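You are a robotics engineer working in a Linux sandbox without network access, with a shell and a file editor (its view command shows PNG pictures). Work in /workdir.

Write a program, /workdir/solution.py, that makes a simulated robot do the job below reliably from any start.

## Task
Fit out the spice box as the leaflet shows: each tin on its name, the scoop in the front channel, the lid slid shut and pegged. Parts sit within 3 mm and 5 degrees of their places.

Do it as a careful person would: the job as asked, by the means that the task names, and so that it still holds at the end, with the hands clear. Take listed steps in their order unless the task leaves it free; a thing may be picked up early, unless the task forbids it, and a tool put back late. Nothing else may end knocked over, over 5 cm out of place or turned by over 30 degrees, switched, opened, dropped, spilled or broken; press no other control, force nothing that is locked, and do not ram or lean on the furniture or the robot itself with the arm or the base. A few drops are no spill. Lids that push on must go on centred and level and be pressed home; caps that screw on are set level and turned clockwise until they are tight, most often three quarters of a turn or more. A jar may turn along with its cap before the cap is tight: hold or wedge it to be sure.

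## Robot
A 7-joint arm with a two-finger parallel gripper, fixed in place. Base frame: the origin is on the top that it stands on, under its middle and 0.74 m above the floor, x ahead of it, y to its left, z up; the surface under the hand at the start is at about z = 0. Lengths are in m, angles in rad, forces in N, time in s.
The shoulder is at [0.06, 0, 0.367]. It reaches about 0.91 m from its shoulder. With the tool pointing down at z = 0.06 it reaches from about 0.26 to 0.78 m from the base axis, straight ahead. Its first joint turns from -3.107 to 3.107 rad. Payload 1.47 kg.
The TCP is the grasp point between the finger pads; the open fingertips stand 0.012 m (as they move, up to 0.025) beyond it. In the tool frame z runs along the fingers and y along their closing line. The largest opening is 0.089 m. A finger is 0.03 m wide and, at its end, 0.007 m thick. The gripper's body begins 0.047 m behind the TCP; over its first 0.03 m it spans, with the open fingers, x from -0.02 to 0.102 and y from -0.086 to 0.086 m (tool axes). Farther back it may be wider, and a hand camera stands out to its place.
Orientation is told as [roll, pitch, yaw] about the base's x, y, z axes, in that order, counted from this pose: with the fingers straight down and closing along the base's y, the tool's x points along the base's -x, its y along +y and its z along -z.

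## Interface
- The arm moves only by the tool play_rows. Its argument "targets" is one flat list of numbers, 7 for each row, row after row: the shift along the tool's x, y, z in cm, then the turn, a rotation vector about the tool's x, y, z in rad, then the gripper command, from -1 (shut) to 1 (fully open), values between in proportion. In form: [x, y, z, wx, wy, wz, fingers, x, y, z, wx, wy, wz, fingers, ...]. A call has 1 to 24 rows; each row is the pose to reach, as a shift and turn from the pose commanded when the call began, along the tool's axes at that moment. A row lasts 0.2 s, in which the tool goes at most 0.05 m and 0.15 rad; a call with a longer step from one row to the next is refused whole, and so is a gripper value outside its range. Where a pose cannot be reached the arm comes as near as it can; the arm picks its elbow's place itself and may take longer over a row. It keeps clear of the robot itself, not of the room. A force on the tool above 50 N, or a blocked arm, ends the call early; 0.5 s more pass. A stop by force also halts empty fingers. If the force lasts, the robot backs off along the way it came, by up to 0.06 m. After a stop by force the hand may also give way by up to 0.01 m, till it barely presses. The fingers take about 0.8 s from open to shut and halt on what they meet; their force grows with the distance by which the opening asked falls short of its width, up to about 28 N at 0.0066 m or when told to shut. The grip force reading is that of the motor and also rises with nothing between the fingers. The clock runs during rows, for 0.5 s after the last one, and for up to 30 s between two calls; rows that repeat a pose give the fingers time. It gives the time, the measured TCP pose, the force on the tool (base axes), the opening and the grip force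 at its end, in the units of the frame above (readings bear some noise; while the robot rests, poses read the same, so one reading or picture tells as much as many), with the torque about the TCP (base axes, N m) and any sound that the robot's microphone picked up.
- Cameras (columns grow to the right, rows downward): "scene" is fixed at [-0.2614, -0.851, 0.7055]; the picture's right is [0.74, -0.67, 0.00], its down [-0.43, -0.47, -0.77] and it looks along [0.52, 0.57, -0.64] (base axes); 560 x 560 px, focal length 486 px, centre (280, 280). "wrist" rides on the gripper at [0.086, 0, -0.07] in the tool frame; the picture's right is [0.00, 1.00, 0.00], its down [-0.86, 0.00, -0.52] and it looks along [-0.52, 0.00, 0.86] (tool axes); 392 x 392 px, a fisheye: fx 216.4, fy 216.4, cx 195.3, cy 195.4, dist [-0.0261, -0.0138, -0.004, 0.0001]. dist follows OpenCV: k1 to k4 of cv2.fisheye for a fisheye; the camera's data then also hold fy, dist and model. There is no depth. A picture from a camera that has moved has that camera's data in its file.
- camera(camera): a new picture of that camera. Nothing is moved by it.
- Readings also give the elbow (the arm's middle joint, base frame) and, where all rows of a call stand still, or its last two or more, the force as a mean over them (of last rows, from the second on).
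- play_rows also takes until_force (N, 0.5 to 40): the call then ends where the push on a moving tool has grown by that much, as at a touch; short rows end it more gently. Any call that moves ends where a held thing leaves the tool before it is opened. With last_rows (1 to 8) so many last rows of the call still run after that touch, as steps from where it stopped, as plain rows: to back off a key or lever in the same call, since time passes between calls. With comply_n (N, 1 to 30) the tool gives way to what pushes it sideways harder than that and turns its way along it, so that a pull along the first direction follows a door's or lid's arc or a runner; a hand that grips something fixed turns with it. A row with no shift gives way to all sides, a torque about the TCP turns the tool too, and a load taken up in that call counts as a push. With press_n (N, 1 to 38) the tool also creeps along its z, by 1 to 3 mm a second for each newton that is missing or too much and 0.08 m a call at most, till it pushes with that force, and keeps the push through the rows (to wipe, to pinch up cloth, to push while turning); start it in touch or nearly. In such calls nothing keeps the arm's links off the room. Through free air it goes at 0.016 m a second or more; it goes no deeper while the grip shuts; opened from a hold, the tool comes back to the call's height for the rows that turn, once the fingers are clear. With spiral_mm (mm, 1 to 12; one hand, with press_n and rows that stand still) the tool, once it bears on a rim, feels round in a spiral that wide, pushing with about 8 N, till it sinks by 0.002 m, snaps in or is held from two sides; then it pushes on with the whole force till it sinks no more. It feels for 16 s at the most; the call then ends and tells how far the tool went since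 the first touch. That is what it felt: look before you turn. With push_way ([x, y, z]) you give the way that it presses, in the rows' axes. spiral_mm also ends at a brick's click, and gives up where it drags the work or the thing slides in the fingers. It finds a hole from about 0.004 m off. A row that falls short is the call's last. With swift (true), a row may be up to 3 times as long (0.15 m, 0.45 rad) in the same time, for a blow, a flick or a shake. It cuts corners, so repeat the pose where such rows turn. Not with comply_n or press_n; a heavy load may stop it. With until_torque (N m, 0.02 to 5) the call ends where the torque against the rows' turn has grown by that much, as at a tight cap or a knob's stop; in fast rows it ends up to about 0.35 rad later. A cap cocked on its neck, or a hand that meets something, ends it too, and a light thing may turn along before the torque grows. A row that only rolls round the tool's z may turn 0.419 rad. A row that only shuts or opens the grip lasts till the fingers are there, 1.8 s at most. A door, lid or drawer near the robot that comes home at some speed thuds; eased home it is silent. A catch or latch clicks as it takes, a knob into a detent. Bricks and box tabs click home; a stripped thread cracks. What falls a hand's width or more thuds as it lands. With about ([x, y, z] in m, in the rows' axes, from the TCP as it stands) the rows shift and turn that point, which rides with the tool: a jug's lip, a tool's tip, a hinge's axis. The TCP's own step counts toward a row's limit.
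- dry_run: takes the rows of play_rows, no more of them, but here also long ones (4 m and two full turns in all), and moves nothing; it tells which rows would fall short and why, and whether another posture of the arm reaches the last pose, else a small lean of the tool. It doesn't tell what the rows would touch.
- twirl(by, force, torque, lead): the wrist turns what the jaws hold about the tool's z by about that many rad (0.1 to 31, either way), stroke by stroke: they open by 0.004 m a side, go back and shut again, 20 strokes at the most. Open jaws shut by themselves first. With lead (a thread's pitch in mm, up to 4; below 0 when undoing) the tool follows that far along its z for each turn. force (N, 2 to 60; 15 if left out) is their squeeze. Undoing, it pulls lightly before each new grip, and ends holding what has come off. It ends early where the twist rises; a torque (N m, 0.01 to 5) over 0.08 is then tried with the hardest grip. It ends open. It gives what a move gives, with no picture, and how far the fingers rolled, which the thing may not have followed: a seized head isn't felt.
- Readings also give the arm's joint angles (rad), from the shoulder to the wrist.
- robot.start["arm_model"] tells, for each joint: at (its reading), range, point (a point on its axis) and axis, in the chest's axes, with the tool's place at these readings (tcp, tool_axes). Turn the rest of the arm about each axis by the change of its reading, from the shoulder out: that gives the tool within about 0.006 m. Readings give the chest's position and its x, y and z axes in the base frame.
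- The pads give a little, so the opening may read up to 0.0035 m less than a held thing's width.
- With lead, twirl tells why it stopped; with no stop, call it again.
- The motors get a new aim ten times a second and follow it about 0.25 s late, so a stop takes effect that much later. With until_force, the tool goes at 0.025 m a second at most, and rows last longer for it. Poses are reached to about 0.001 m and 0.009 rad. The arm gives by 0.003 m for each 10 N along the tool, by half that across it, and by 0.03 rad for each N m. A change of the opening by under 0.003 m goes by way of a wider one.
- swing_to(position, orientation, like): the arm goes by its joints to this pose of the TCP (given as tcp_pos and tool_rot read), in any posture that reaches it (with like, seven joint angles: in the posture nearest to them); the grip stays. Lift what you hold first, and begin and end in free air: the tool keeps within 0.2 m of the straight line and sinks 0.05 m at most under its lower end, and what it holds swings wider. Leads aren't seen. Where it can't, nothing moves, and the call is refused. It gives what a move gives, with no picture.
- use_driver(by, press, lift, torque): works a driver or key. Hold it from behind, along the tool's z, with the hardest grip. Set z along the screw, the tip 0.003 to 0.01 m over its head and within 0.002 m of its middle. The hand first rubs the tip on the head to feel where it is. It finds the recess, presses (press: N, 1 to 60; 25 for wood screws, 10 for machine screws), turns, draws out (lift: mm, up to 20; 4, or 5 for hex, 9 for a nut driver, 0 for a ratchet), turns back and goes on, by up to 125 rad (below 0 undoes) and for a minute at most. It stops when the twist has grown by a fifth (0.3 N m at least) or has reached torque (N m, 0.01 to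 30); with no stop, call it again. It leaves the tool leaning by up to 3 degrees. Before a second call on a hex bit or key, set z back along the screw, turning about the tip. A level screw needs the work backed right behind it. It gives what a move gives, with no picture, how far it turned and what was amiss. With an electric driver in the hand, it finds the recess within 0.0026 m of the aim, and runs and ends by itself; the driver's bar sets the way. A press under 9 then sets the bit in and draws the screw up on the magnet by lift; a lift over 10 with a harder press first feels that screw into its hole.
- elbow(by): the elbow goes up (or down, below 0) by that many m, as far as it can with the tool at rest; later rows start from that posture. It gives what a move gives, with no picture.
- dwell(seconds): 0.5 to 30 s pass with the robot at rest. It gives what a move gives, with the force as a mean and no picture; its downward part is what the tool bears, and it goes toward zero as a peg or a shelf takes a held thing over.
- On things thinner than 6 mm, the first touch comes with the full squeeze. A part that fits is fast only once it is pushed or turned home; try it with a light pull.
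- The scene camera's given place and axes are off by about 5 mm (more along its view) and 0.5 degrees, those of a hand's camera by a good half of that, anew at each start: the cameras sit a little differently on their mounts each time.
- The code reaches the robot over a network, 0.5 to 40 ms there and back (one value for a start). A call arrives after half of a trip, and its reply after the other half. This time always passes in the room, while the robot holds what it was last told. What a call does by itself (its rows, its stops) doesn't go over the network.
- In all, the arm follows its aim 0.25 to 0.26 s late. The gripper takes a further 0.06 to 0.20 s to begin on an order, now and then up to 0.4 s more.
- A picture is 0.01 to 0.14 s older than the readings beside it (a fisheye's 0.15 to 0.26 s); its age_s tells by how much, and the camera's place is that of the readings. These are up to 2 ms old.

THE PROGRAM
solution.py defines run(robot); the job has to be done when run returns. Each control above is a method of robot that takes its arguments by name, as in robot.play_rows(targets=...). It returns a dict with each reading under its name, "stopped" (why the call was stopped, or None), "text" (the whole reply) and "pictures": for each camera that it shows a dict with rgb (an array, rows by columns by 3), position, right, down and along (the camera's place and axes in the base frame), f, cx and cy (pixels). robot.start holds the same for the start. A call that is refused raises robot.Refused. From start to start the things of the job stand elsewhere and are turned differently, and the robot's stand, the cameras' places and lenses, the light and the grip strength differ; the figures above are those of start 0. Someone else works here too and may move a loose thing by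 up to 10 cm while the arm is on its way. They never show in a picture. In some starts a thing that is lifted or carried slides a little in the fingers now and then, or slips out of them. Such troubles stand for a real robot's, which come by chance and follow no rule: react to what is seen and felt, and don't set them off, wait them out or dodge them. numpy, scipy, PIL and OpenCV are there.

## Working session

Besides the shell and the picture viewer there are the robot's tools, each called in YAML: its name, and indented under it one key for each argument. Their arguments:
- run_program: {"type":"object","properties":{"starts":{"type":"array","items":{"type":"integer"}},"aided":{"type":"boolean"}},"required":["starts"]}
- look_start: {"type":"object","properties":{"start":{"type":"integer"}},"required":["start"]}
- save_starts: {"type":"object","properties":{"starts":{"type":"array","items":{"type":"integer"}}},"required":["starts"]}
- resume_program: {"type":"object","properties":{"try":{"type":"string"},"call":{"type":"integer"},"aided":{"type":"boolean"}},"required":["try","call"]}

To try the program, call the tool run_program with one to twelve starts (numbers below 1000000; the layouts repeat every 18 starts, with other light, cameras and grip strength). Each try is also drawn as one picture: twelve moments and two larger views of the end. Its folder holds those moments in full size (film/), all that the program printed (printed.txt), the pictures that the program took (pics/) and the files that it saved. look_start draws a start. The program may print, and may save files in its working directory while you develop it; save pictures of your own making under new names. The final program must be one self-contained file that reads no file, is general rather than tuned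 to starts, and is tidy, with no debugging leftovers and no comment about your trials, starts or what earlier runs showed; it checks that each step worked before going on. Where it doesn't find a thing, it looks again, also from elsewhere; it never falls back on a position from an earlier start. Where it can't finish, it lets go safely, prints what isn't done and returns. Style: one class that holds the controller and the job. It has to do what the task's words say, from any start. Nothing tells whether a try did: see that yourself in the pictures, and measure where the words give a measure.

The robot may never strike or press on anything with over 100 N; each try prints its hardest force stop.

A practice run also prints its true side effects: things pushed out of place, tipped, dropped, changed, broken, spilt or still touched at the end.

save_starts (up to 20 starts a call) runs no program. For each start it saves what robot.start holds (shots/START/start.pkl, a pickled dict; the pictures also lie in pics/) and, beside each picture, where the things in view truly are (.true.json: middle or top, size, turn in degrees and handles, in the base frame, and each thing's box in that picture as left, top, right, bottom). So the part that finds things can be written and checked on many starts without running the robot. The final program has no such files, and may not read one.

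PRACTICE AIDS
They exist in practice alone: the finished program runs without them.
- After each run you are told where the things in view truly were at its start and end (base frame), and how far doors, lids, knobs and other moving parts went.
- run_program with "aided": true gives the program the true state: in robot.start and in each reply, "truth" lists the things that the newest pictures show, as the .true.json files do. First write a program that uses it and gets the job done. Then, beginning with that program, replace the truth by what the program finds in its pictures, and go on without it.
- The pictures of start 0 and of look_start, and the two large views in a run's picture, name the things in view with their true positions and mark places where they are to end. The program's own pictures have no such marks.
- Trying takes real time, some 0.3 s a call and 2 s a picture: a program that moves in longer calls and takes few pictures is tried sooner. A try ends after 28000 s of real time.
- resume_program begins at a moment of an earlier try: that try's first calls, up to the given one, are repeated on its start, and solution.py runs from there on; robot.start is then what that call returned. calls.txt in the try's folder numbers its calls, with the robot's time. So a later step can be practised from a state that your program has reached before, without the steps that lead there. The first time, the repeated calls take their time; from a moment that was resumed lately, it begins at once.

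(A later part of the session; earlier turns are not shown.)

View /workdir/v/wr.png

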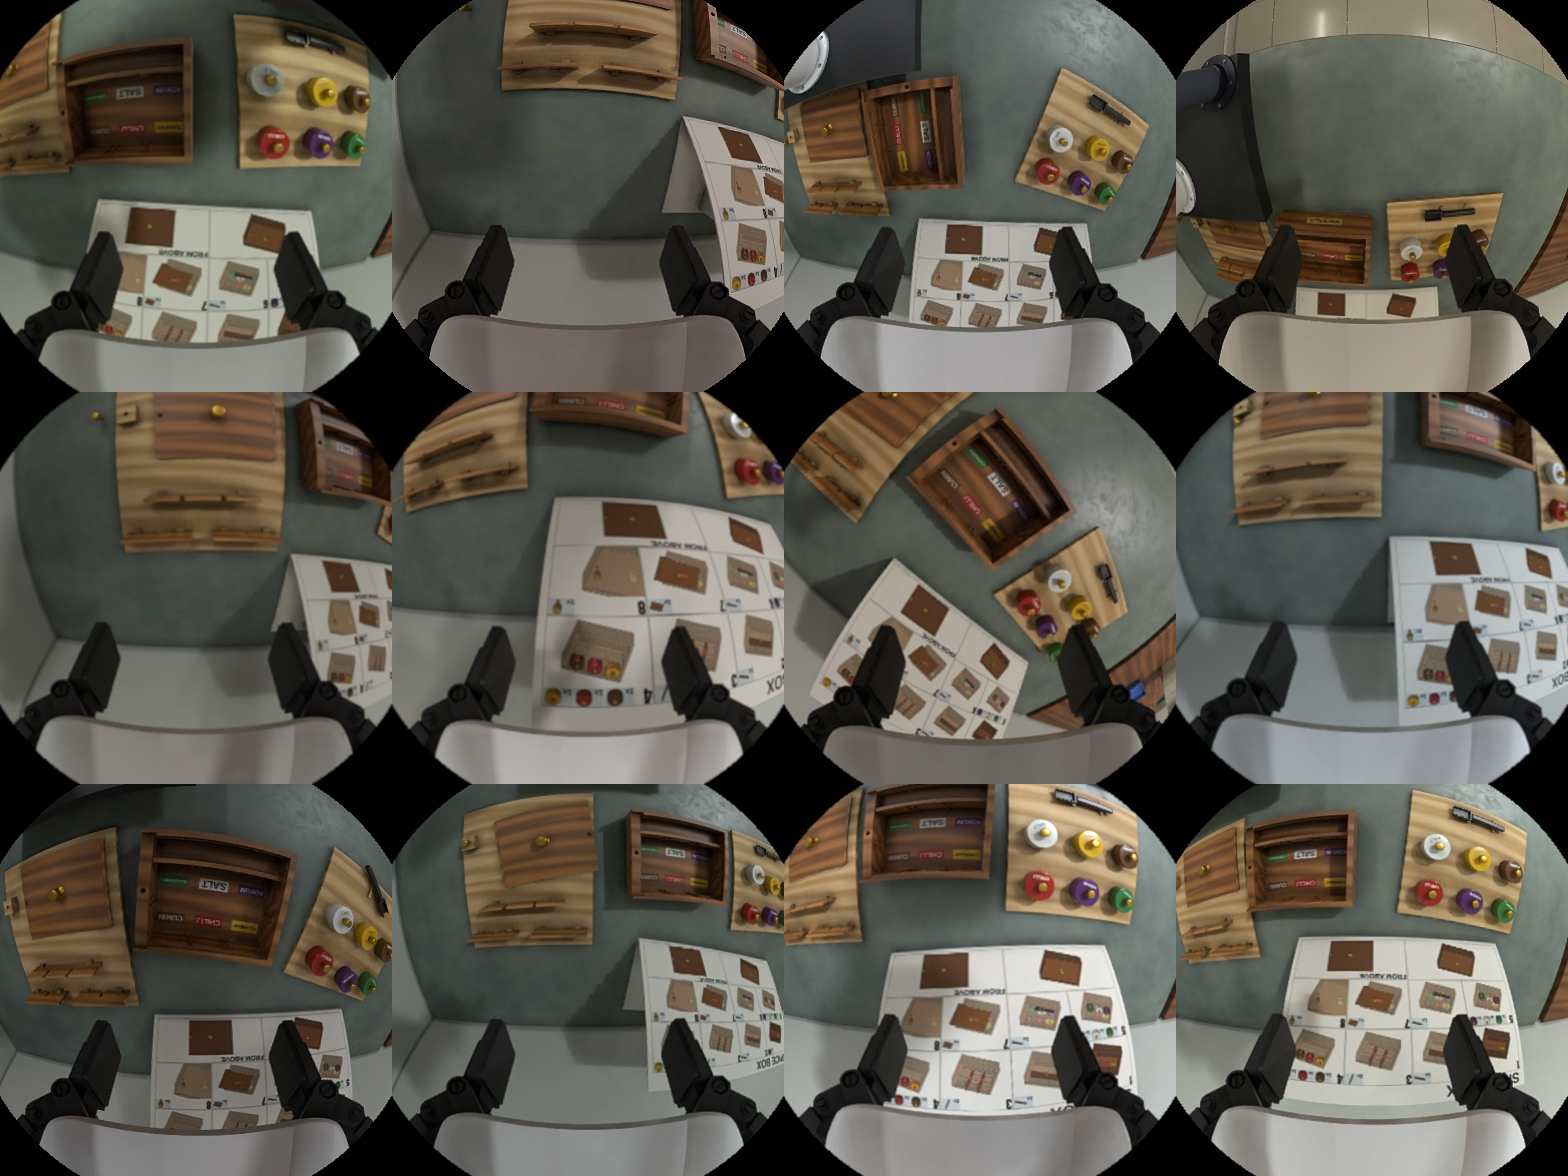

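```bash
mkdir -p /workdir/dev; cd /workdir; cat > dev/base.py <<'EOF'
import numpy as np, cv2, pickle, time, os
from scipy.spatial.transform import Rotation as Rot
R0=np.diag([-1.,1.,-1.])
def toolR(yaw,pitch=0.,roll=0.):
    # pitch/roll about the yawed axes
    return Rot.from_euler('xyz',[roll,pitch,yaw]).as_matrix()@R0
class Dev:
    def __init__(s,robot):
        s.r=robot; s.last=robot.start; s.grip=1.0; s.n=0; s.log=[]
    @property
    def p(s): return np.array(s.last['tcp_pos'])
    @property
    def R(s): return Rot.from_euler('xyz',s.last['tool_rot']).as_matrix()@R0
    def show(s,tag=''):
        l=s.last
        print(tag,'t',l['t'],l['tcp_pos'],l['tool_rot'],'F',l['ft_force'],'T',l['ft_torque'],'w',l['width'],l['finger_force'],'q',l['joint angles'],l['stopped'],{k:v for k,v in l.items() if k not in ('t','tcp_pos','tool_rot','ft_force','ft_torque','width','finger_force','joint angles','stopped','text','pictures','truth','elbow','chest position','chest axes','arm_model')},list(l.get('pictures',{})))
    def go(s,p=None,R=None,grip=None,step=0.04,rstep=0.14,hold=0,**kw):
        p=s.p if p is None else np.array(p,float); R=s.R if R is None else R
        if grip is not None: s.grip=grip
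        while True:
            d=s.R.T@(p-s.p); w=Rot.from_matrix(s.R.T@R).as_rotvec()
            n=max(1,int(np.ceil(max(np.linalg.norm(d)/step,np.linalg.norm(w)/rstep))))
            m=min(n,24-hold)
            rows=[[*(d*100*k/n),*(w*k/n),s.grip] for k in range(1,m+1)]
            rows+=[rows[-1]]*hold
            s.last=s.r.play_rows(targets=[float(x) for r in rows for x in r],**kw)
            if m==n or s.last['stopped']: break
        return s.last
    def swing(s,p,R,like=None):
        e=Rot.from_matrix(R@R0.T).as_euler('xyz')
        kw={} if like is None else {'like':list(like)}
        s.last=s.r.swing_to(position=[float(x) for x in p],orientation=[float(x) for x in e],**kw)
    def snap(s,tag,cam='wrist'):
        r=s.r.camera(camera=cam)
        rec={'tag':tag,'pic':r['pictures'][cam],'p':s.p,'R':s.R,'truth':r.get('truth'),'width':s.last['width'],'reply':{k:v for k,v in r.items() if k not in('pictures','truth')}}
        s.log.append(rec); return rec
    def save(s,name='log.pkl'):
        pickle.dump(s.log,open(name,'wb'))
    def thing(s,name,k=0):
        return [t for t in s.r.start['truth'] if t['name']==name][k]
EOF
cat > dev/e1.py <<'EOF'
def run(robot):
    d=Dev(robot)
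    print(os.getcwd(),os.listdir('.'),os.path.exists('/workdir/dev'))
    print(robot.start['truth'])
    d.show('start')
    t=time.time()
    d.go([0.36,-0.2,0.26]); d.show('mv'); print(time.time()-t); print(d.last['text'])
    r=d.snap('a'); print(r['reply']); print(time.time()-t)
    # leaflet: camera facing it
    for y in (-0.07,-0.19,-0.31):
        for z,x in ((0.30,0.47),(0.20,0.43)):
            d.go([x,y,z],toolR(0,-0.35)); d.show('leaf'); d.snap('leaf')
    d.go([0.36,-0.3,0.25],toolR(0))
    d.go([0.33,-0.307,0.15],toolR(0)); d.show('box'); d.snap('box')
    d.go([0.33,-0.307,0.11],toolR(0)); d.show('box'); d.snap('box')
    d.save()
EOF
cat dev/base.py dev/e1.py > solution.py
```

```text
(no output)
```

run_program:
  starts: [0]
  aided: true

```text
start 0: the program ran to its end; ended at 12 s after 19 calls; force stops 0; side effects: none; picture: runs/003_start0/film.png
truly, at the start (base frame, m): spice box middle [0.28, -0.307, 0.035], turned -90.0 degrees; long divider middle [0.301, -0.572, 0.032], turned -90.0 degrees; short divider middle [0.361, -0.502, 0.032], turned -90.0 degrees; short divider middle [0.36, -0.642, 0.032], turned -90.0 degrees; turmeric tin middle [0.25, -0.016, 0.033], turned -70.0 degrees; chilli tin middle [0.341, -0.092, 0.033], turned -88.0 degrees; cumin tin middle [0.244, 0.066, 0.033], turned -79.0 degrees; kokum tin middle [0.335, -0.01, 0.033], turned -97.0 degrees; salt tin middle [0.248, -0.112, 0.033], turned -107.0 degrees; coriander tin middle [0.329, 0.072, 0.033], turned -106.0 degrees; spice scoop middle [0.165, -0.022, 0.022], turned -86.0 degrees; sliding lid middle [0.164, -0.547, 0.024], turned -90.0 degrees; lid peg middle [0.155, -0.681, 0.029], turned -90.0 degrees; spice box leaflet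 middle [0.566, -0.187, 0.133], turned -94.0 degrees; tin board middle [0.26, -0.015, 0.008], turned -86.0 degrees
truly, at the end (base frame, m): spice box middle [0.28, -0.307, 0.035], turned -90.0 degrees; long divider middle [0.301, -0.572, 0.032], turned -90.0 degrees; short divider middle [0.361, -0.502, 0.032], turned -90.0 degrees; short divider middle [0.36, -0.642, 0.032], turned -90.0 degrees; turmeric tin middle [0.25, -0.016, 0.033], turned -70.0 degrees; chilli tin middle [0.341, -0.092, 0.033], turned -88.0 degrees; cumin tin middle [0.244, 0.066, 0.033], turned -79.0 degrees; kokum tin middle [0.335, -0.01, 0.033], turned -97.0 degrees; salt tin middle [0.248, -0.112, 0.033], turned -107.0 degrees; coriander tin middle [0.329, 0.072, 0.033], turned -106.0 degrees; spice scoop middle [0.165, -0.022, 0.022], turned -86.0 degrees; sliding lid middle [0.164, -0.547, 0.024], turned -90.0 degrees; lid peg middle [0.155, -0.681, 0.029], turned -90.0 degrees; spice box leaflet middle [0.566, -0.187, 0.133], turned -94.0 degrees; divider board middle [0.236, -0.572, 0.016], turned -90.0 degrees; tin board middle [0.26, -0.015, 0.008], turned -86.0 degrees
.29, 0.293, 2.532, 0.105, 0.89, 2.466] None {"joints allow a turn about the tool's z of": [1.396, -5.76]} []
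0.526132345199585
t: 0.8
tcp_pos: [0.359, -0.2002, 0.2593]
tool_rot: [0.0, 0.002, 0.0]
ft_force: [0.8, -0.3, -0.8]
ft_torque: [0.04, 0.01, 0.0]
width: 0.0888
finger_force: 0.0
joint angles: [-0.89, -0.29, 0.293, 2.532, 0.105, 0.89, 2.466]
elbow: [0.0499, 0.036, 0.6615]
joints allow a turn about the tool's z of: [1.396, -5.76]
chest position: [0.0, 0.0001, 0.3669]
chest axes: [[1.0, 0.0, 0.0], [0.0, 1.0, 0.0], [0.0, 0.0, 1.0]]
{'stopped': None, 'text': 'taken', 'taken': ''}
1.5064935684204102
leaf t 2.3 [0.4701, -0.0682, 0.3011] [-0.002, -0.349, -0.003] F [0.5, 0.1, -0.1] T [0.02, -0.01, -0.01] w 0.0888 0.0 q [-0.649, -0.401, 0.466, 2.588, 0.422, 0.607, 2.648] None {"joints allow a turn about the tool's z of": [0.873, -6.283]} []
leaf t 3.5 [0.4331, -0.0709, 0.1981] [0.002, -0.354, 0.005] F [-0.5, -0.3, 0.2] T [0.02, -0.02, -0.04] w 0.0888 0.1 q [-0.532, -0.223, 0.424, 2.81, 0.627, 0.223, 2.443] None {"joints allow a turn about the tool's z of": [1.047, -6.283]} []
leaf t 5.1 [0.4675, -0.1922, 0.3023] [0.002, -0.349, 0.0] F [0.6, -0.2, 0.3] T [0.03, 0.05, 0.03] w 0.0888 0.1 q [-0.75, -0.227, 0.253, 2.45, 0.377, 0.635, 2.374] None {"joints allow a turn about the tool's z of": [0.698, -6.283]} []
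leaf t 6.2 [0.4302, -0.191, 0.1987] [0.002, -0.351, -0.002] F [1.2, 0.3, 0.4] T [0.01, -0.01, 0.0] w 0.0888 0.0 q [-0.682, -0.084, 0.209, 2.651, 0.607, 0.309, 2.115] None {"joints allow a turn about the tool's z of": [0.873, -5.236]} []
leaf t 7.8 [0.47, -0.3082, 0.3013] [0.002, -0.349, -0.002] F [-0.3, 0.2, -0.3] T [-0.02, 0.0, -0.02] w 0.0888 0.0 q [-0.805, 0.009, 0.093, 2.197, 0.356, 0.7, 2.183] None {"joints allow a turn about the tool's z of": [0.873, -5.236]} []
leaf t 8.9 [0.4304, -0.3098, 0.1995] [-0.007, -0.349, 0.005] F [0.9, -0.1, 1.1] T [0.03, 0.05, 0.01] w 0.0888 0.0 q [-0.815, 0.12, 0.08, 2.386, 0.553, 0.424, 1.92] None {"joints allow a turn about the tool's z of": [1.047, -5.061]} []
box t 11.3 [0.3305, -0.3073, 0.1477] [0.0, 0.003, 0.002] F [-0.9, -0.1, -0.1] T [0.03, 0.0, 0.02] w 0.0888 0.0 q [-0.81, 0.14, -0.038, 2.468, 0.005, 0.536, 2.29] None {"joints allow a turn about the tool's z of": [0.698, -6.109]} []
box t 12.0 [0.3308, -0.3068, 0.1099] [-0.002, 0.003, 0.002] F [-0.6, -0.7, 0.9] T [0.0, 0.03, 0.02] w 0.0888 0.0 q [-0.874, 0.25, 0.026, 2.473, -0.024, 0.422, 2.313] None {"joints allow a turn about the tool's z of": [1.571, -6.109]} []
```

```bash
cd /workdir; ls -R runs/003_start0 | head -60; head -c 1500 runs/003_start0/printed.txt; cat runs/003_start0/calls.txt | cut -c1-200| head; ls
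```

```text
runs/003_start0:
calls.txt
film
film.png
log.pkl
pics
printed.txt
solution.py

runs/003_start0/film:
00_0s.png
01_0s.png
02_5s.png
03_5s.png
04_5s.png
05_5s.png
06_10s.png
07_10s.png
08_10s.png
09_10s.png
10_12s.png
11_12s.png

runs/003_start0/pics:
000_scene.json
000_scene.png
000_wrist.json
000_wrist.png
002_wrist.json
002_wrist.png
004_wrist.json
004_wrist.png
006_wrist.json
006_wrist.png
009_wrist.json
009_wrist.png
011_wrist.json
011_wrist.png
013_wrist.json
013_wrist.png
015_wrist.json
015_wrist.png
019_wrist.json
019_wrist.png
021_wrist.json
021_wrist.png
/workdir/runs/003_start0 ['.link', 'solution.py', 'printed.txt', 'pics'] True
[{'name': 'spice box', 'centre': [0.28, -0.307, 0.035], 'size': [0.191, 0.161, 0.069], 'yaw': -90.0, 'tilt': 0, 'foot_top_z': [0.0, 0.069]}, {'name': 'long divider', 'centre': [0.301, -0.572, 0.032], 'size': [0.165, 0.005, 0.044], 'yaw': -90.0, 'tilt': 0, 'foot_top_z': [0.01, 0.054]}, {'name': 'short divider', 'centre': [0.361, -0.502, 0.032], 'size': [0.108, 0.005, 0.044], 'yaw': -90.0, 'tilt': 0, 'foot_top_z': [0.01, 0.054]}, {'name': 'short divider', 'centre': [0.36, -0.642, 0.032], 'size': [0.108, 0.005, 0.044], 'yaw': -90.0, 'tilt': 0, 'foot_top_z': [0.01, 0.054]}, {'name': 'turmeric tin', 'centre': [0.25, -0.016, 0.033], 'size': [0.047, 0.047, 0.046], 'yaw': -70.0, 'tilt': 0, 'foot_top_z': [0.01, 0.056]}, {'name': 'chilli tin', 'centre': [0.341, -0.092, 0.033], 'size': [0.047, 0.047, 0.046], 'yaw': -88.0, 'tilt': 0, 'foot_top_z': [0.01, 0.056]}, {'name': 'cumin tin', 'centre': [0.244, 0.066, 0.033], 'size': [0.047, 0.047, 0.046], 'yaw': -79.0, 'tilt': 0, 'foot_top_z': [0.01, 0.056]}, {'name': 'kokum tin', 'centre': [0.335, -0.01, 0.033], 'size': [0.047, 0.047, 0.046], 'yaw': -97.0, 'tilt': 0, 'foot_top_z': [0.01, 0.056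]}, {'name': 'salt tin', 'centre': [0.248, -0.112, 0.033], 'size': [0.047, 0.047, 0.046], 'yaw': -107.0, 'tilt': 0, 'foot_top_z': [0.01, 0.056]}, {'name': 'coriander tin', 'centre': [0.329, 0.072, 0.033], 'size': [0.047, 0.047, 0.046], 'yaw': -106.0, 'tilt': 0, 'foot_top_z': [0.01 0.8 s play_rows
2 0.8 s camera
3 2.3 s play_rows
4 2.4 s camera
5 3.5 s play_rows
6 3.5 s camera
7 5.1 s play_rows
8 5.1 s camera
9 6.2 s play_rows
10 6.2 s camera
dev
pics
runs
shots
solution.py
start0
v
```

```bash
cd /workdir; cat > dev/vis.py <<'EOF'
import numpy as np, cv2, pickle
def proj(pic,P):
    P=np.asarray(P,float); Rc=np.array([pic['right'],pic['down'],pic['along']])
    c=(P-np.array(pic['position']))@Rc.T
    if pic.get('model')=='fisheye':
        r=np.hypot(c[...,0],c[...,1])+1e-12; th=np.arctan2(r,c[...,2]); k=pic['dist']
        t2=th*th; td=th*(1+t2*(k[0]+t2*(k[1]+t2*(k[2]+t2*k[3]))))
        return np.stack([pic['cx']+pic['f']*td*c[...,0]/r,pic['cy']+pic['f']*td*c[...,1]/r],-1)
    return np.stack([pic['cx']+pic['f']*c[...,0]/c[...,2],pic['cy']+pic['f']*c[...,1]/c[...,2]],-1)
def plane(pic,o,u,v,w,h,res):
    a=(np.arange(int(w/res))+.5)*res-w/2; b=(np.arange(int(h/res))+.5)*res-h/2
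    P=np.array(o)+a[None,:,None]*np.array(u)+b[:,None,None]*np.array(v)
    uv=proj(pic,P).astype(np.float32)
    return cv2.remap(np.ascontiguousarray(pic['rgb'][:,:,::-1]),uv[...,0],uv[...,1],cv2.INTER_CUBIC)
def up(pic,k=3,gamma=1.0):
    im=cv2.resize(np.ascontiguousarray(pic['rgb'][:,:,::-1]),None,fx=k,fy=k,interpolation=cv2.INTER_CUBIC)
    return gam(im,gamma)
def gam(im,g): return (255*(im/255.)**g).astype(np.uint8)
def grid(ims,n):
    ims=list(ims)
    while len(ims)%n: ims.append(np.zeros_like(ims[0]))
    return np.vstack([np.hstack(ims[i:i+n]) for i in range(0,len(ims),n)])
EOF
python3 -c "
import sys; sys.path.insert(0,'dev')
from vis import *
L=pickle.load(open('runs/003_start0/log.pkl','rb'))
cv2.imwrite('v/a.png',grid([up(l['pic'],1.4)[::-1,::-1] for l in L[1:7]],3))
cv2.imwrite('v/b.png',grid([up(l['pic'],2.2,0.6) for l in L[7:9]],2))
"
```

```text
(no output)
```

View /workdir/v/a.png

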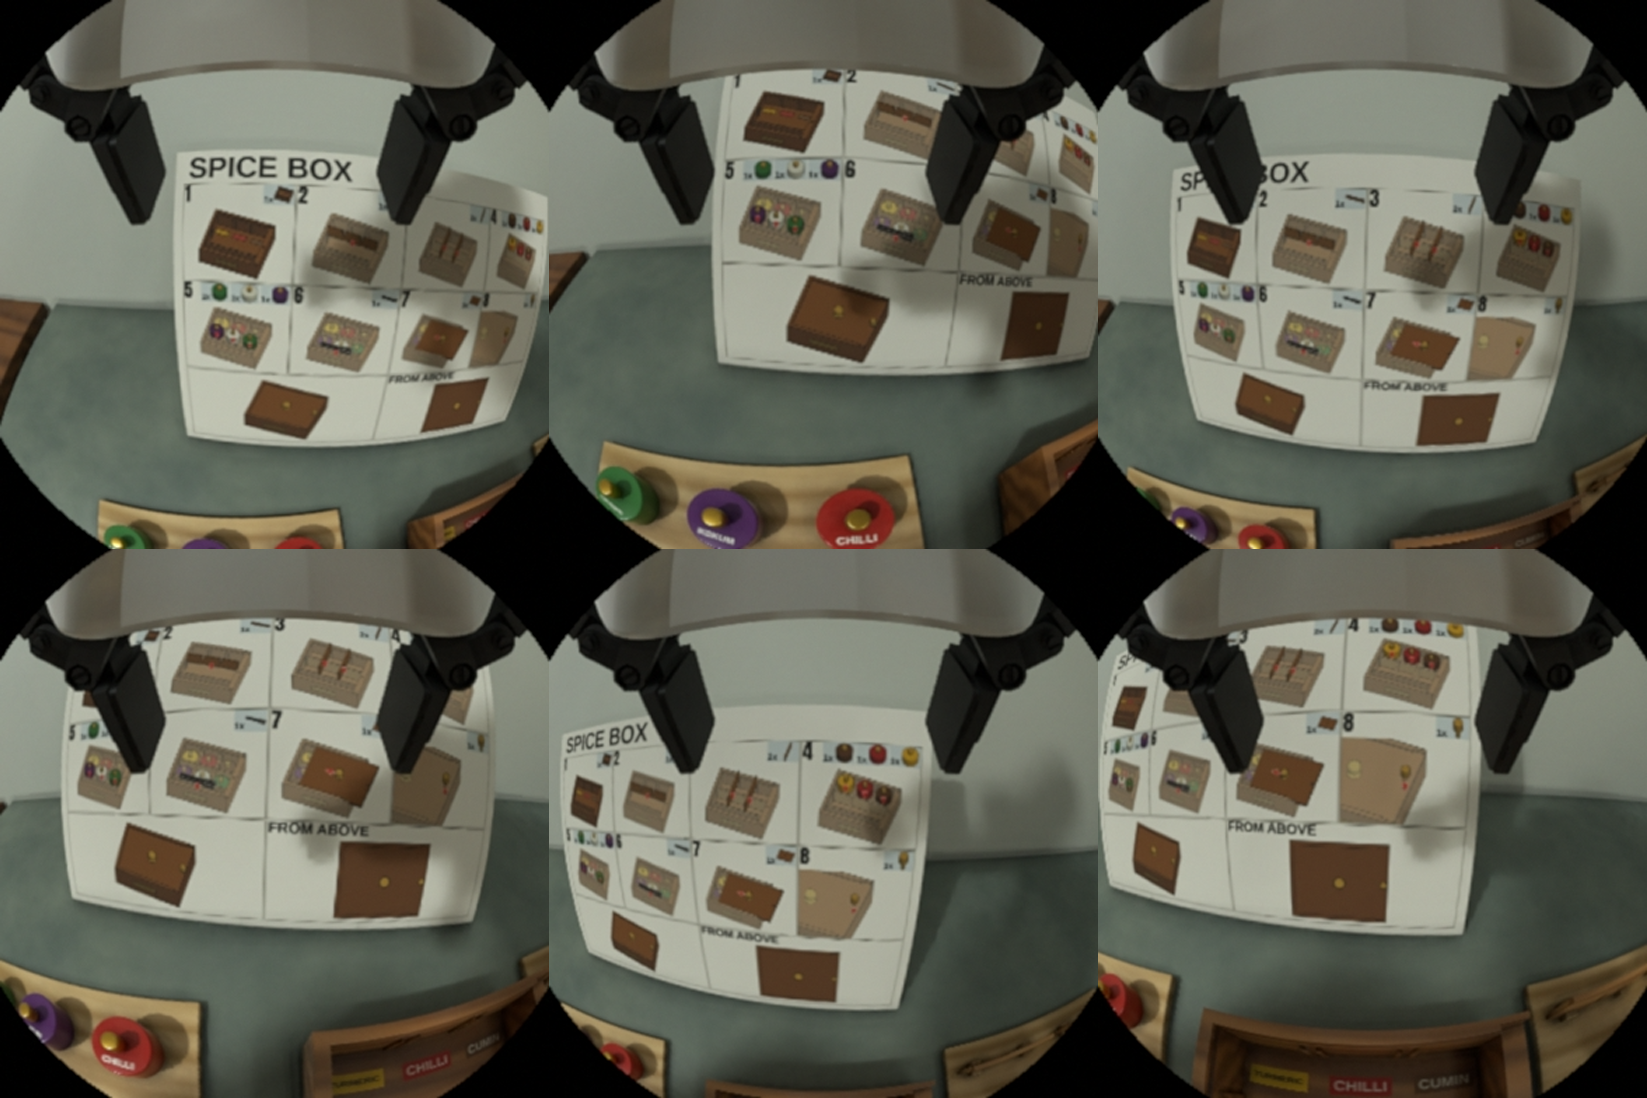

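View /workdir/v/b.png

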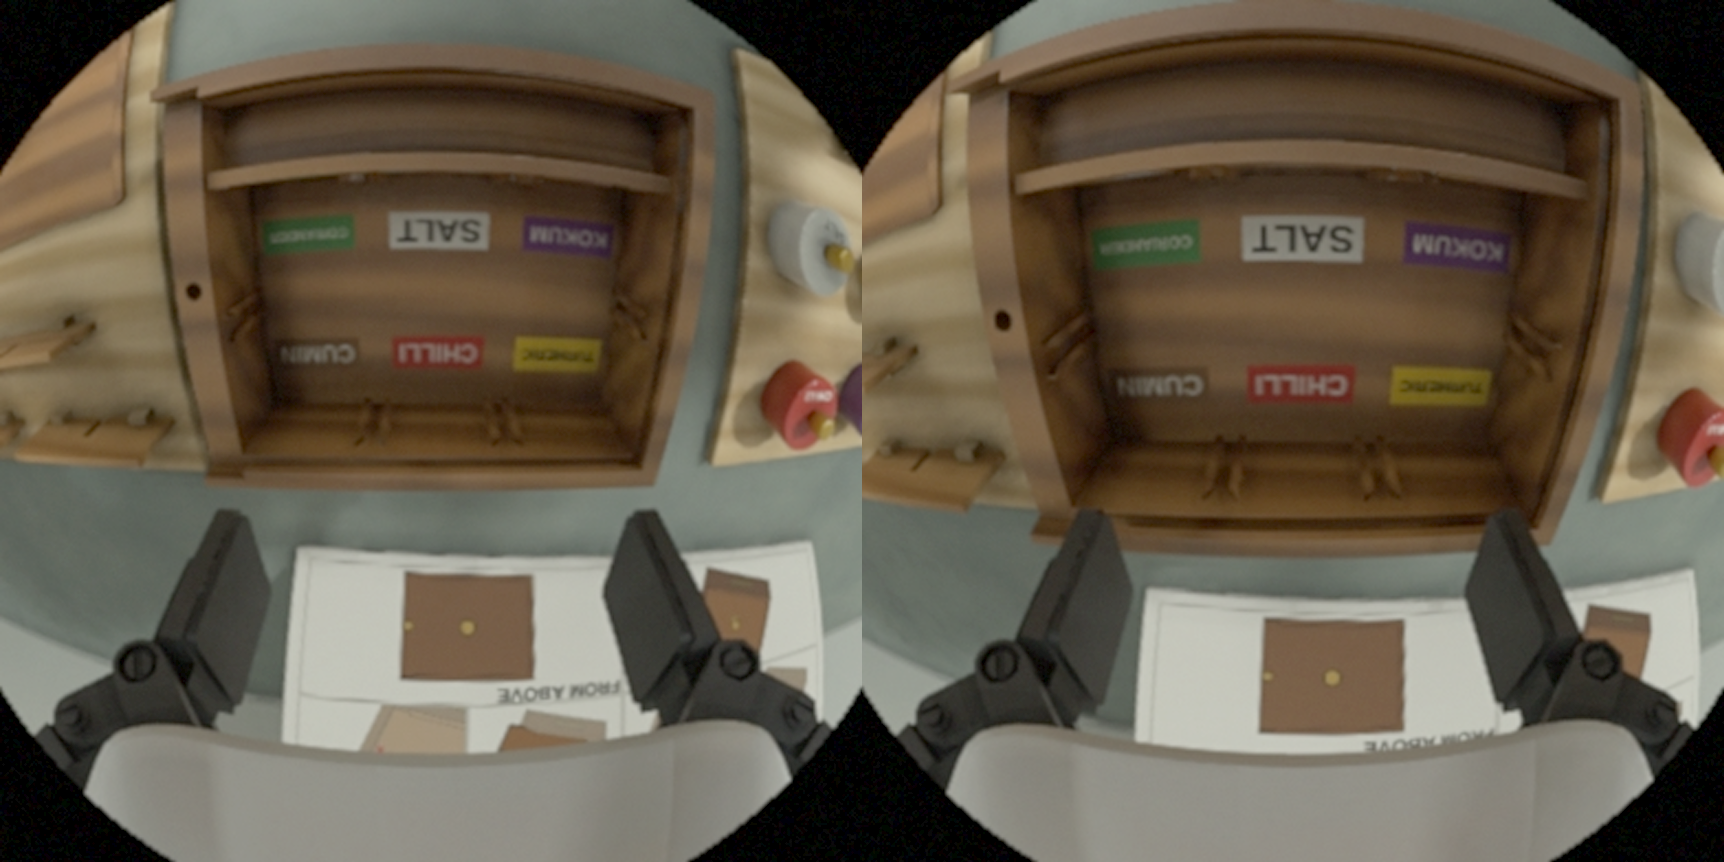

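```bash
cd /workdir; cat >> dev/base.py <<'EOF'
    def like(s,p,yaw):
        az=np.arctan2(p[1],p[0]-0.06)
        return [az,0.,0.,2.2,0.,0.9,float((az-yaw)%(2*np.pi)-np.pi)]
    def fly(s,p,yaw,R=None,safe=0.16):
        p=np.array(p,float); R=toolR(yaw) if R is None else R
        lk=s.like(p,yaw); q=s.last['joint angles']
        if abs(lk[6]-q[6])>2.5 or abs(q[2])>0.7:
            if s.p[2]<0.2: s.go([*s.p[:2],0.2])
            s.swing([*p[:2],max(p[2],0.2)],R,lk)
        else:
            if np.linalg.norm(p[:2]-s.p[:2])>0.02 and s.p[2]<safe: s.go([*s.p[:2],safe])
            s.go([*p[:2],max(p[2],safe)],R)
        s.go(p,R,hold=1)
    def look(s,P,yaw,z,ang=15,tag='',safe=0.16):
        # P seen ang degrees off the vertical
        P=np.array(P,float); h=z+0.07-P[2]; u=np.array([np.cos(yaw),np.sin(yaw)])
        xy=P[:2]-u*h*np.tan(np.radians(ang))+u*0.086
        s.fly([*xy,z],yaw,safe=safe); s.show(tag); return s.snap(tag)
EOF
cat > dev/e2.py <<'EOF'
def run(robot):
    d=Dev(robot); rad=np.radians
    # leaflet close up
    for y in (-0.05,-0.14,-0.24,-0.34):
        for z in (0.16,0.24):
            xs=0.472+z*0.55+(y+0.187)*0.07
            d.go([xs-0.045,y,z+0.02],toolR(0,-0.75)); d.show('leaf'); d.snap('leaf')
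    d.go([0.36,-0.3,0.25],toolR(0))
    B=[0.28,-0.307,0.04]
    for yaw in (0,45,90,135,180,225,270):
        d.look(B,rad(yaw),0.16,12,'box')
    for yaw in (270,180,90,0):
        d.look(B,rad(yaw),0.11,12,'box')
    for yaw in (0,90,180,270):
        d.look([0.28,-0.39,0.06],rad(yaw),0.10,20,'entry',safe=0.11)
    for yaw in (270,180,90,0):
        d.look([0.33,-0.572,0.04],rad(yaw),0.10,25,'div',safe=0.11)
    for yaw in (0,90,180):
        d.look([0.164,-0.547,0.02],rad(yaw),0.10,20,'lid',safe=0.11)
    for yaw in (180,90,0):
        d.look([0.155,-0.681,0.03],rad(yaw),0.08,30,'peg',safe=0.11)
    d.go([0.3,-0.4,0.2])
    for yaw in (90,180,270):
        d.look([0.29,-0.01,0.04],rad(yaw),0.12,15,'tins',safe=0.14)
    d.look([0.19,-0.02,0.02],0.3,0.13,0,'scoop',safe=0.14)
    d.save()
EOF
cat dev/base.py dev/e2.py > solution.py
```

```text
(no output)
```

run_program:
  starts: [0]
  aided: true

```text
start 0: the program ran to its end; ended at 135 s after 126 calls; force stops 0; side effects: none; picture: runs/004_start0/film.png
truly, at the start (base frame, m): spice box middle [0.28, -0.307, 0.035], turned -90.0 degrees; long divider middle [0.301, -0.572, 0.032], turned -90.0 degrees; short divider middle [0.361, -0.502, 0.032], turned -90.0 degrees; short divider middle [0.36, -0.642, 0.032], turned -90.0 degrees; turmeric tin middle [0.25, -0.016, 0.033], turned -70.0 degrees; chilli tin middle [0.341, -0.092, 0.033], turned -88.0 degrees; cumin tin middle [0.244, 0.066, 0.033], turned -79.0 degrees; kokum tin middle [0.335, -0.01, 0.033], turned -97.0 degrees; salt tin middle [0.248, -0.112, 0.033], turned -107.0 degrees; coriander tin middle [0.329, 0.072, 0.033], turned -106.0 degrees; spice scoop middle [0.165, -0.022, 0.022], turned -86.0 degrees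; sliding lid middle [0.164, -0.547, 0.024], turned -90.0 degrees; lid peg middle [0.155, -0.681, 0.029], turned -90.0 degrees; spice box leaflet middle [0.566, -0.187, 0.133], turned -94.0 degrees; tin board middle [0.26, -0.015, 0.008], turned -86.0 degrees
truly, at the end (base frame, m): spice box middle [0.28, -0.307, 0.035], turned -90.0 degrees; long divider middle [0.301, -0.572, 0.032], turned -90.0 degrees; short divider middle [0.361, -0.502, 0.032], turned -90.0 degrees; short divider middle [0.36, -0.642, 0.032], turned -90.0 degrees; turmeric tin middle [0.25, -0.016, 0.033], turned -70.0 degrees; chilli tin middle [0.341, -0.092, 0.033], turned -88.0 degrees; cumin tin middle [0.244, 0.066, 0.033], turned -79.0 degrees; kokum tin middle [0.335, -0.01, 0.033], turned -97.0 degrees; salt tin middle [0.248, -0.112, 0.033], turned -107.0 degrees; coriander tin middle [0.329, 0.072, 0.033], turned -106.0 degrees; spice scoop middle [0.165, -0.022, 0.022], turned -86.0 degrees; sliding lid middle [0.164, -0.547, 0.024], turned -90.0 degrees; lid peg middle [0.155, -0.681, 0.029], turned -90.0 degrees; tin board middle [0.26, -0.015, 0.008], turned -86.0 degrees; spice box leaflet middle [0.566, -0.187, 0.133], turned -94.0 degrees
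0.0888 0.1 q [-0.986, 0.881, -0.143, 1.414, 0.143, 0.857, 1.967] None {"joints allow a turn about the tool's z of": [1.396, -5.585]} []
lid t 88.1 [0.1955, -0.548, 0.0995] [0.0, 0.002, -0.003] F [-0.3, -0.2, -0.6] T [0.04, -0.03, 0.02] w 0.0888 0.0 q [-1.173, 0.651, -0.168, 1.838, 0.162, 0.665, 1.71] None {"joints allow a turn about the tool's z of": [1.745, -5.411]} []
lid t 92.7 [0.1647, -0.5171, 0.0997] [0.005, 0.0, 1.568] F [0.5, 0.3, 0.7] T [0.02, -0.02, -0.01] w 0.0888 0.0 q [-1.477, 0.553, 0.108, 2.004, -0.11, 0.59, 0.281] None {"joints allow a turn about the tool's z of": [3.491, -3.84]} []
lid t 97.3 [0.1322, -0.5466, 0.0996] [0.004, 0.002, -3.142] F [-0.5, 0.4, 0.8] T [0.04, 0.02, 0.02] w 0.0888 0.1 q [-1.827, 0.66, 0.414, 1.89, -0.405, 0.672, -1.171] None {"joints allow a turn about the tool's z of": [5.061, -2.269]} []
peg t 100.6 [0.139, -0.681, 0.081] [-0.001, -0.004, 3.14] F [0.1, -0.2, 0.7] T [-0.01, -0.01, -0.03] w 0.0888 0.0 q [-1.649, 1.119, 0.34, 1.073, -0.367, 1.009, -1.29] None {"joints allow a turn about the tool's z of": [4.712, -1.92]} []
peg t 105.4 [0.1545, -0.6638, 0.0807] [0.0, 0.004, 1.571] F [-0.5, -0.8, -0.2] T [0.01, -0.01, 0.01] w 0.0888 0.0 q [-1.499, 1.018, 0.106, 1.22, -0.117, 0.908, 0.199] None {"joints allow a turn about the tool's z of": [3.316, -3.491]} []
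peg t 110.2 [0.1718, -0.6807, 0.0811] [-0.002, 0.0, 0.007] F [0.7, 0.0, -0.2] T [0.01, 0.01, -0.01] w 0.0888 0.1 q [-1.293, 1.114, -0.202, 1.051, 0.218, 0.995, 1.63] None {"joints allow a turn about the tool's z of": [1.571, -5.061]} []
tins t 116.7 [0.2913, 0.0346, 0.12] [0.0, 0.0, 1.565] F [0.1, 0.3, 0.5] T [0.01, -0.03, -0.04] w 0.0888 0.1 q [-0.038, -0.286, 0.262, 3.074, 0.215, 0.351, 1.588] None {"joints allow a turn about the tool's z of": [1.571, -5.585]} []
tins t 122.6 [0.2443, -0.0099, 0.1204] [0.002, 0.002, 3.14] F [0.6, -0.3, 0.5] T [0.01, 0.03, -0.03] w 0.0888 0.1 q [0.696, -1.005, -1.321, 3.143, -1.328, 1.004, 0.703] None {"joints allow a turn about the tool's z of": [1.222, -3.84]} []
tins t 127.6 [0.2872, -0.057, 0.1204] [-0.004, 0.0, -1.572] F [0.2, 0.3, -0.1] T [0.01, 0.03, 0.0] w 0.0888 0.1 q [0.349, -0.346, -0.808, 3.042, -0.644, 0.422, -1.396] None {"joints allow a turn about the tool's z of": [5.236, -2.094]} []
scoop t 135.1 [0.2725, 0.0048, 0.1297] [0.005, -0.002, 0.3] F [0.3, 0.3, -0.1] T [0.01, 0.0, 0.04] w 0.0888 0.1 q [-0.26, -0.464, 0.456, 3.135, 0.461, 0.471, 2.578] None {"joints allow a turn about the tool's z of": [0.0, -6.283]} []
```

```bash
cd /workdir; python3 -c "
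import sys; sys.path.insert(0,'dev')
from vis import *
L=pickle.load(open('runs/004_start0/log.pkl','rb'))
print([(i,l['tag']) for i,l in enumerate(L)])
cv2.imwrite('v/a.png',grid([up(l['pic'],2.6)[::-1,::-1][200:800,100:920] for l in [L[0],L[2],L[4],L[7]]],2))
cv2.imwrite('v/b.png',grid([up(l['pic'],2.2,0.6)[:740] for l in L if l['tag']=='entry'],2))
cv2.imwrite('v/c.png',grid([up(l['pic'],2.2,0.7)[:740] for l in L if l['tag']=='div'],2))
"
```

```text
[(0, 'leaf'), (1, 'leaf'), (2, 'leaf'), (3, 'leaf'), (4, 'leaf'), (5, 'leaf'), (6, 'leaf'), (7, 'leaf'), (8, 'box'), (9, 'box'), (10, 'box'), (11, 'box'), (12, 'box'), (13, 'box'), (14, 'box'), (15, 'box'), (16, 'box'), (17, 'box'), (18, 'box'), (19, 'entry'), (20, 'entry'), (21, 'entry'), (22, 'entry'), (23, 'div'), (24, 'div'), (25, 'div'), (26, 'div'), (27, 'lid'), (28, 'lid'), (29, 'lid'), (30, 'peg'), (31, 'peg'), (32, 'peg'), (33, 'tins'), (34, 'tins'), (35, 'tins'), (36, 'scoop')]
```

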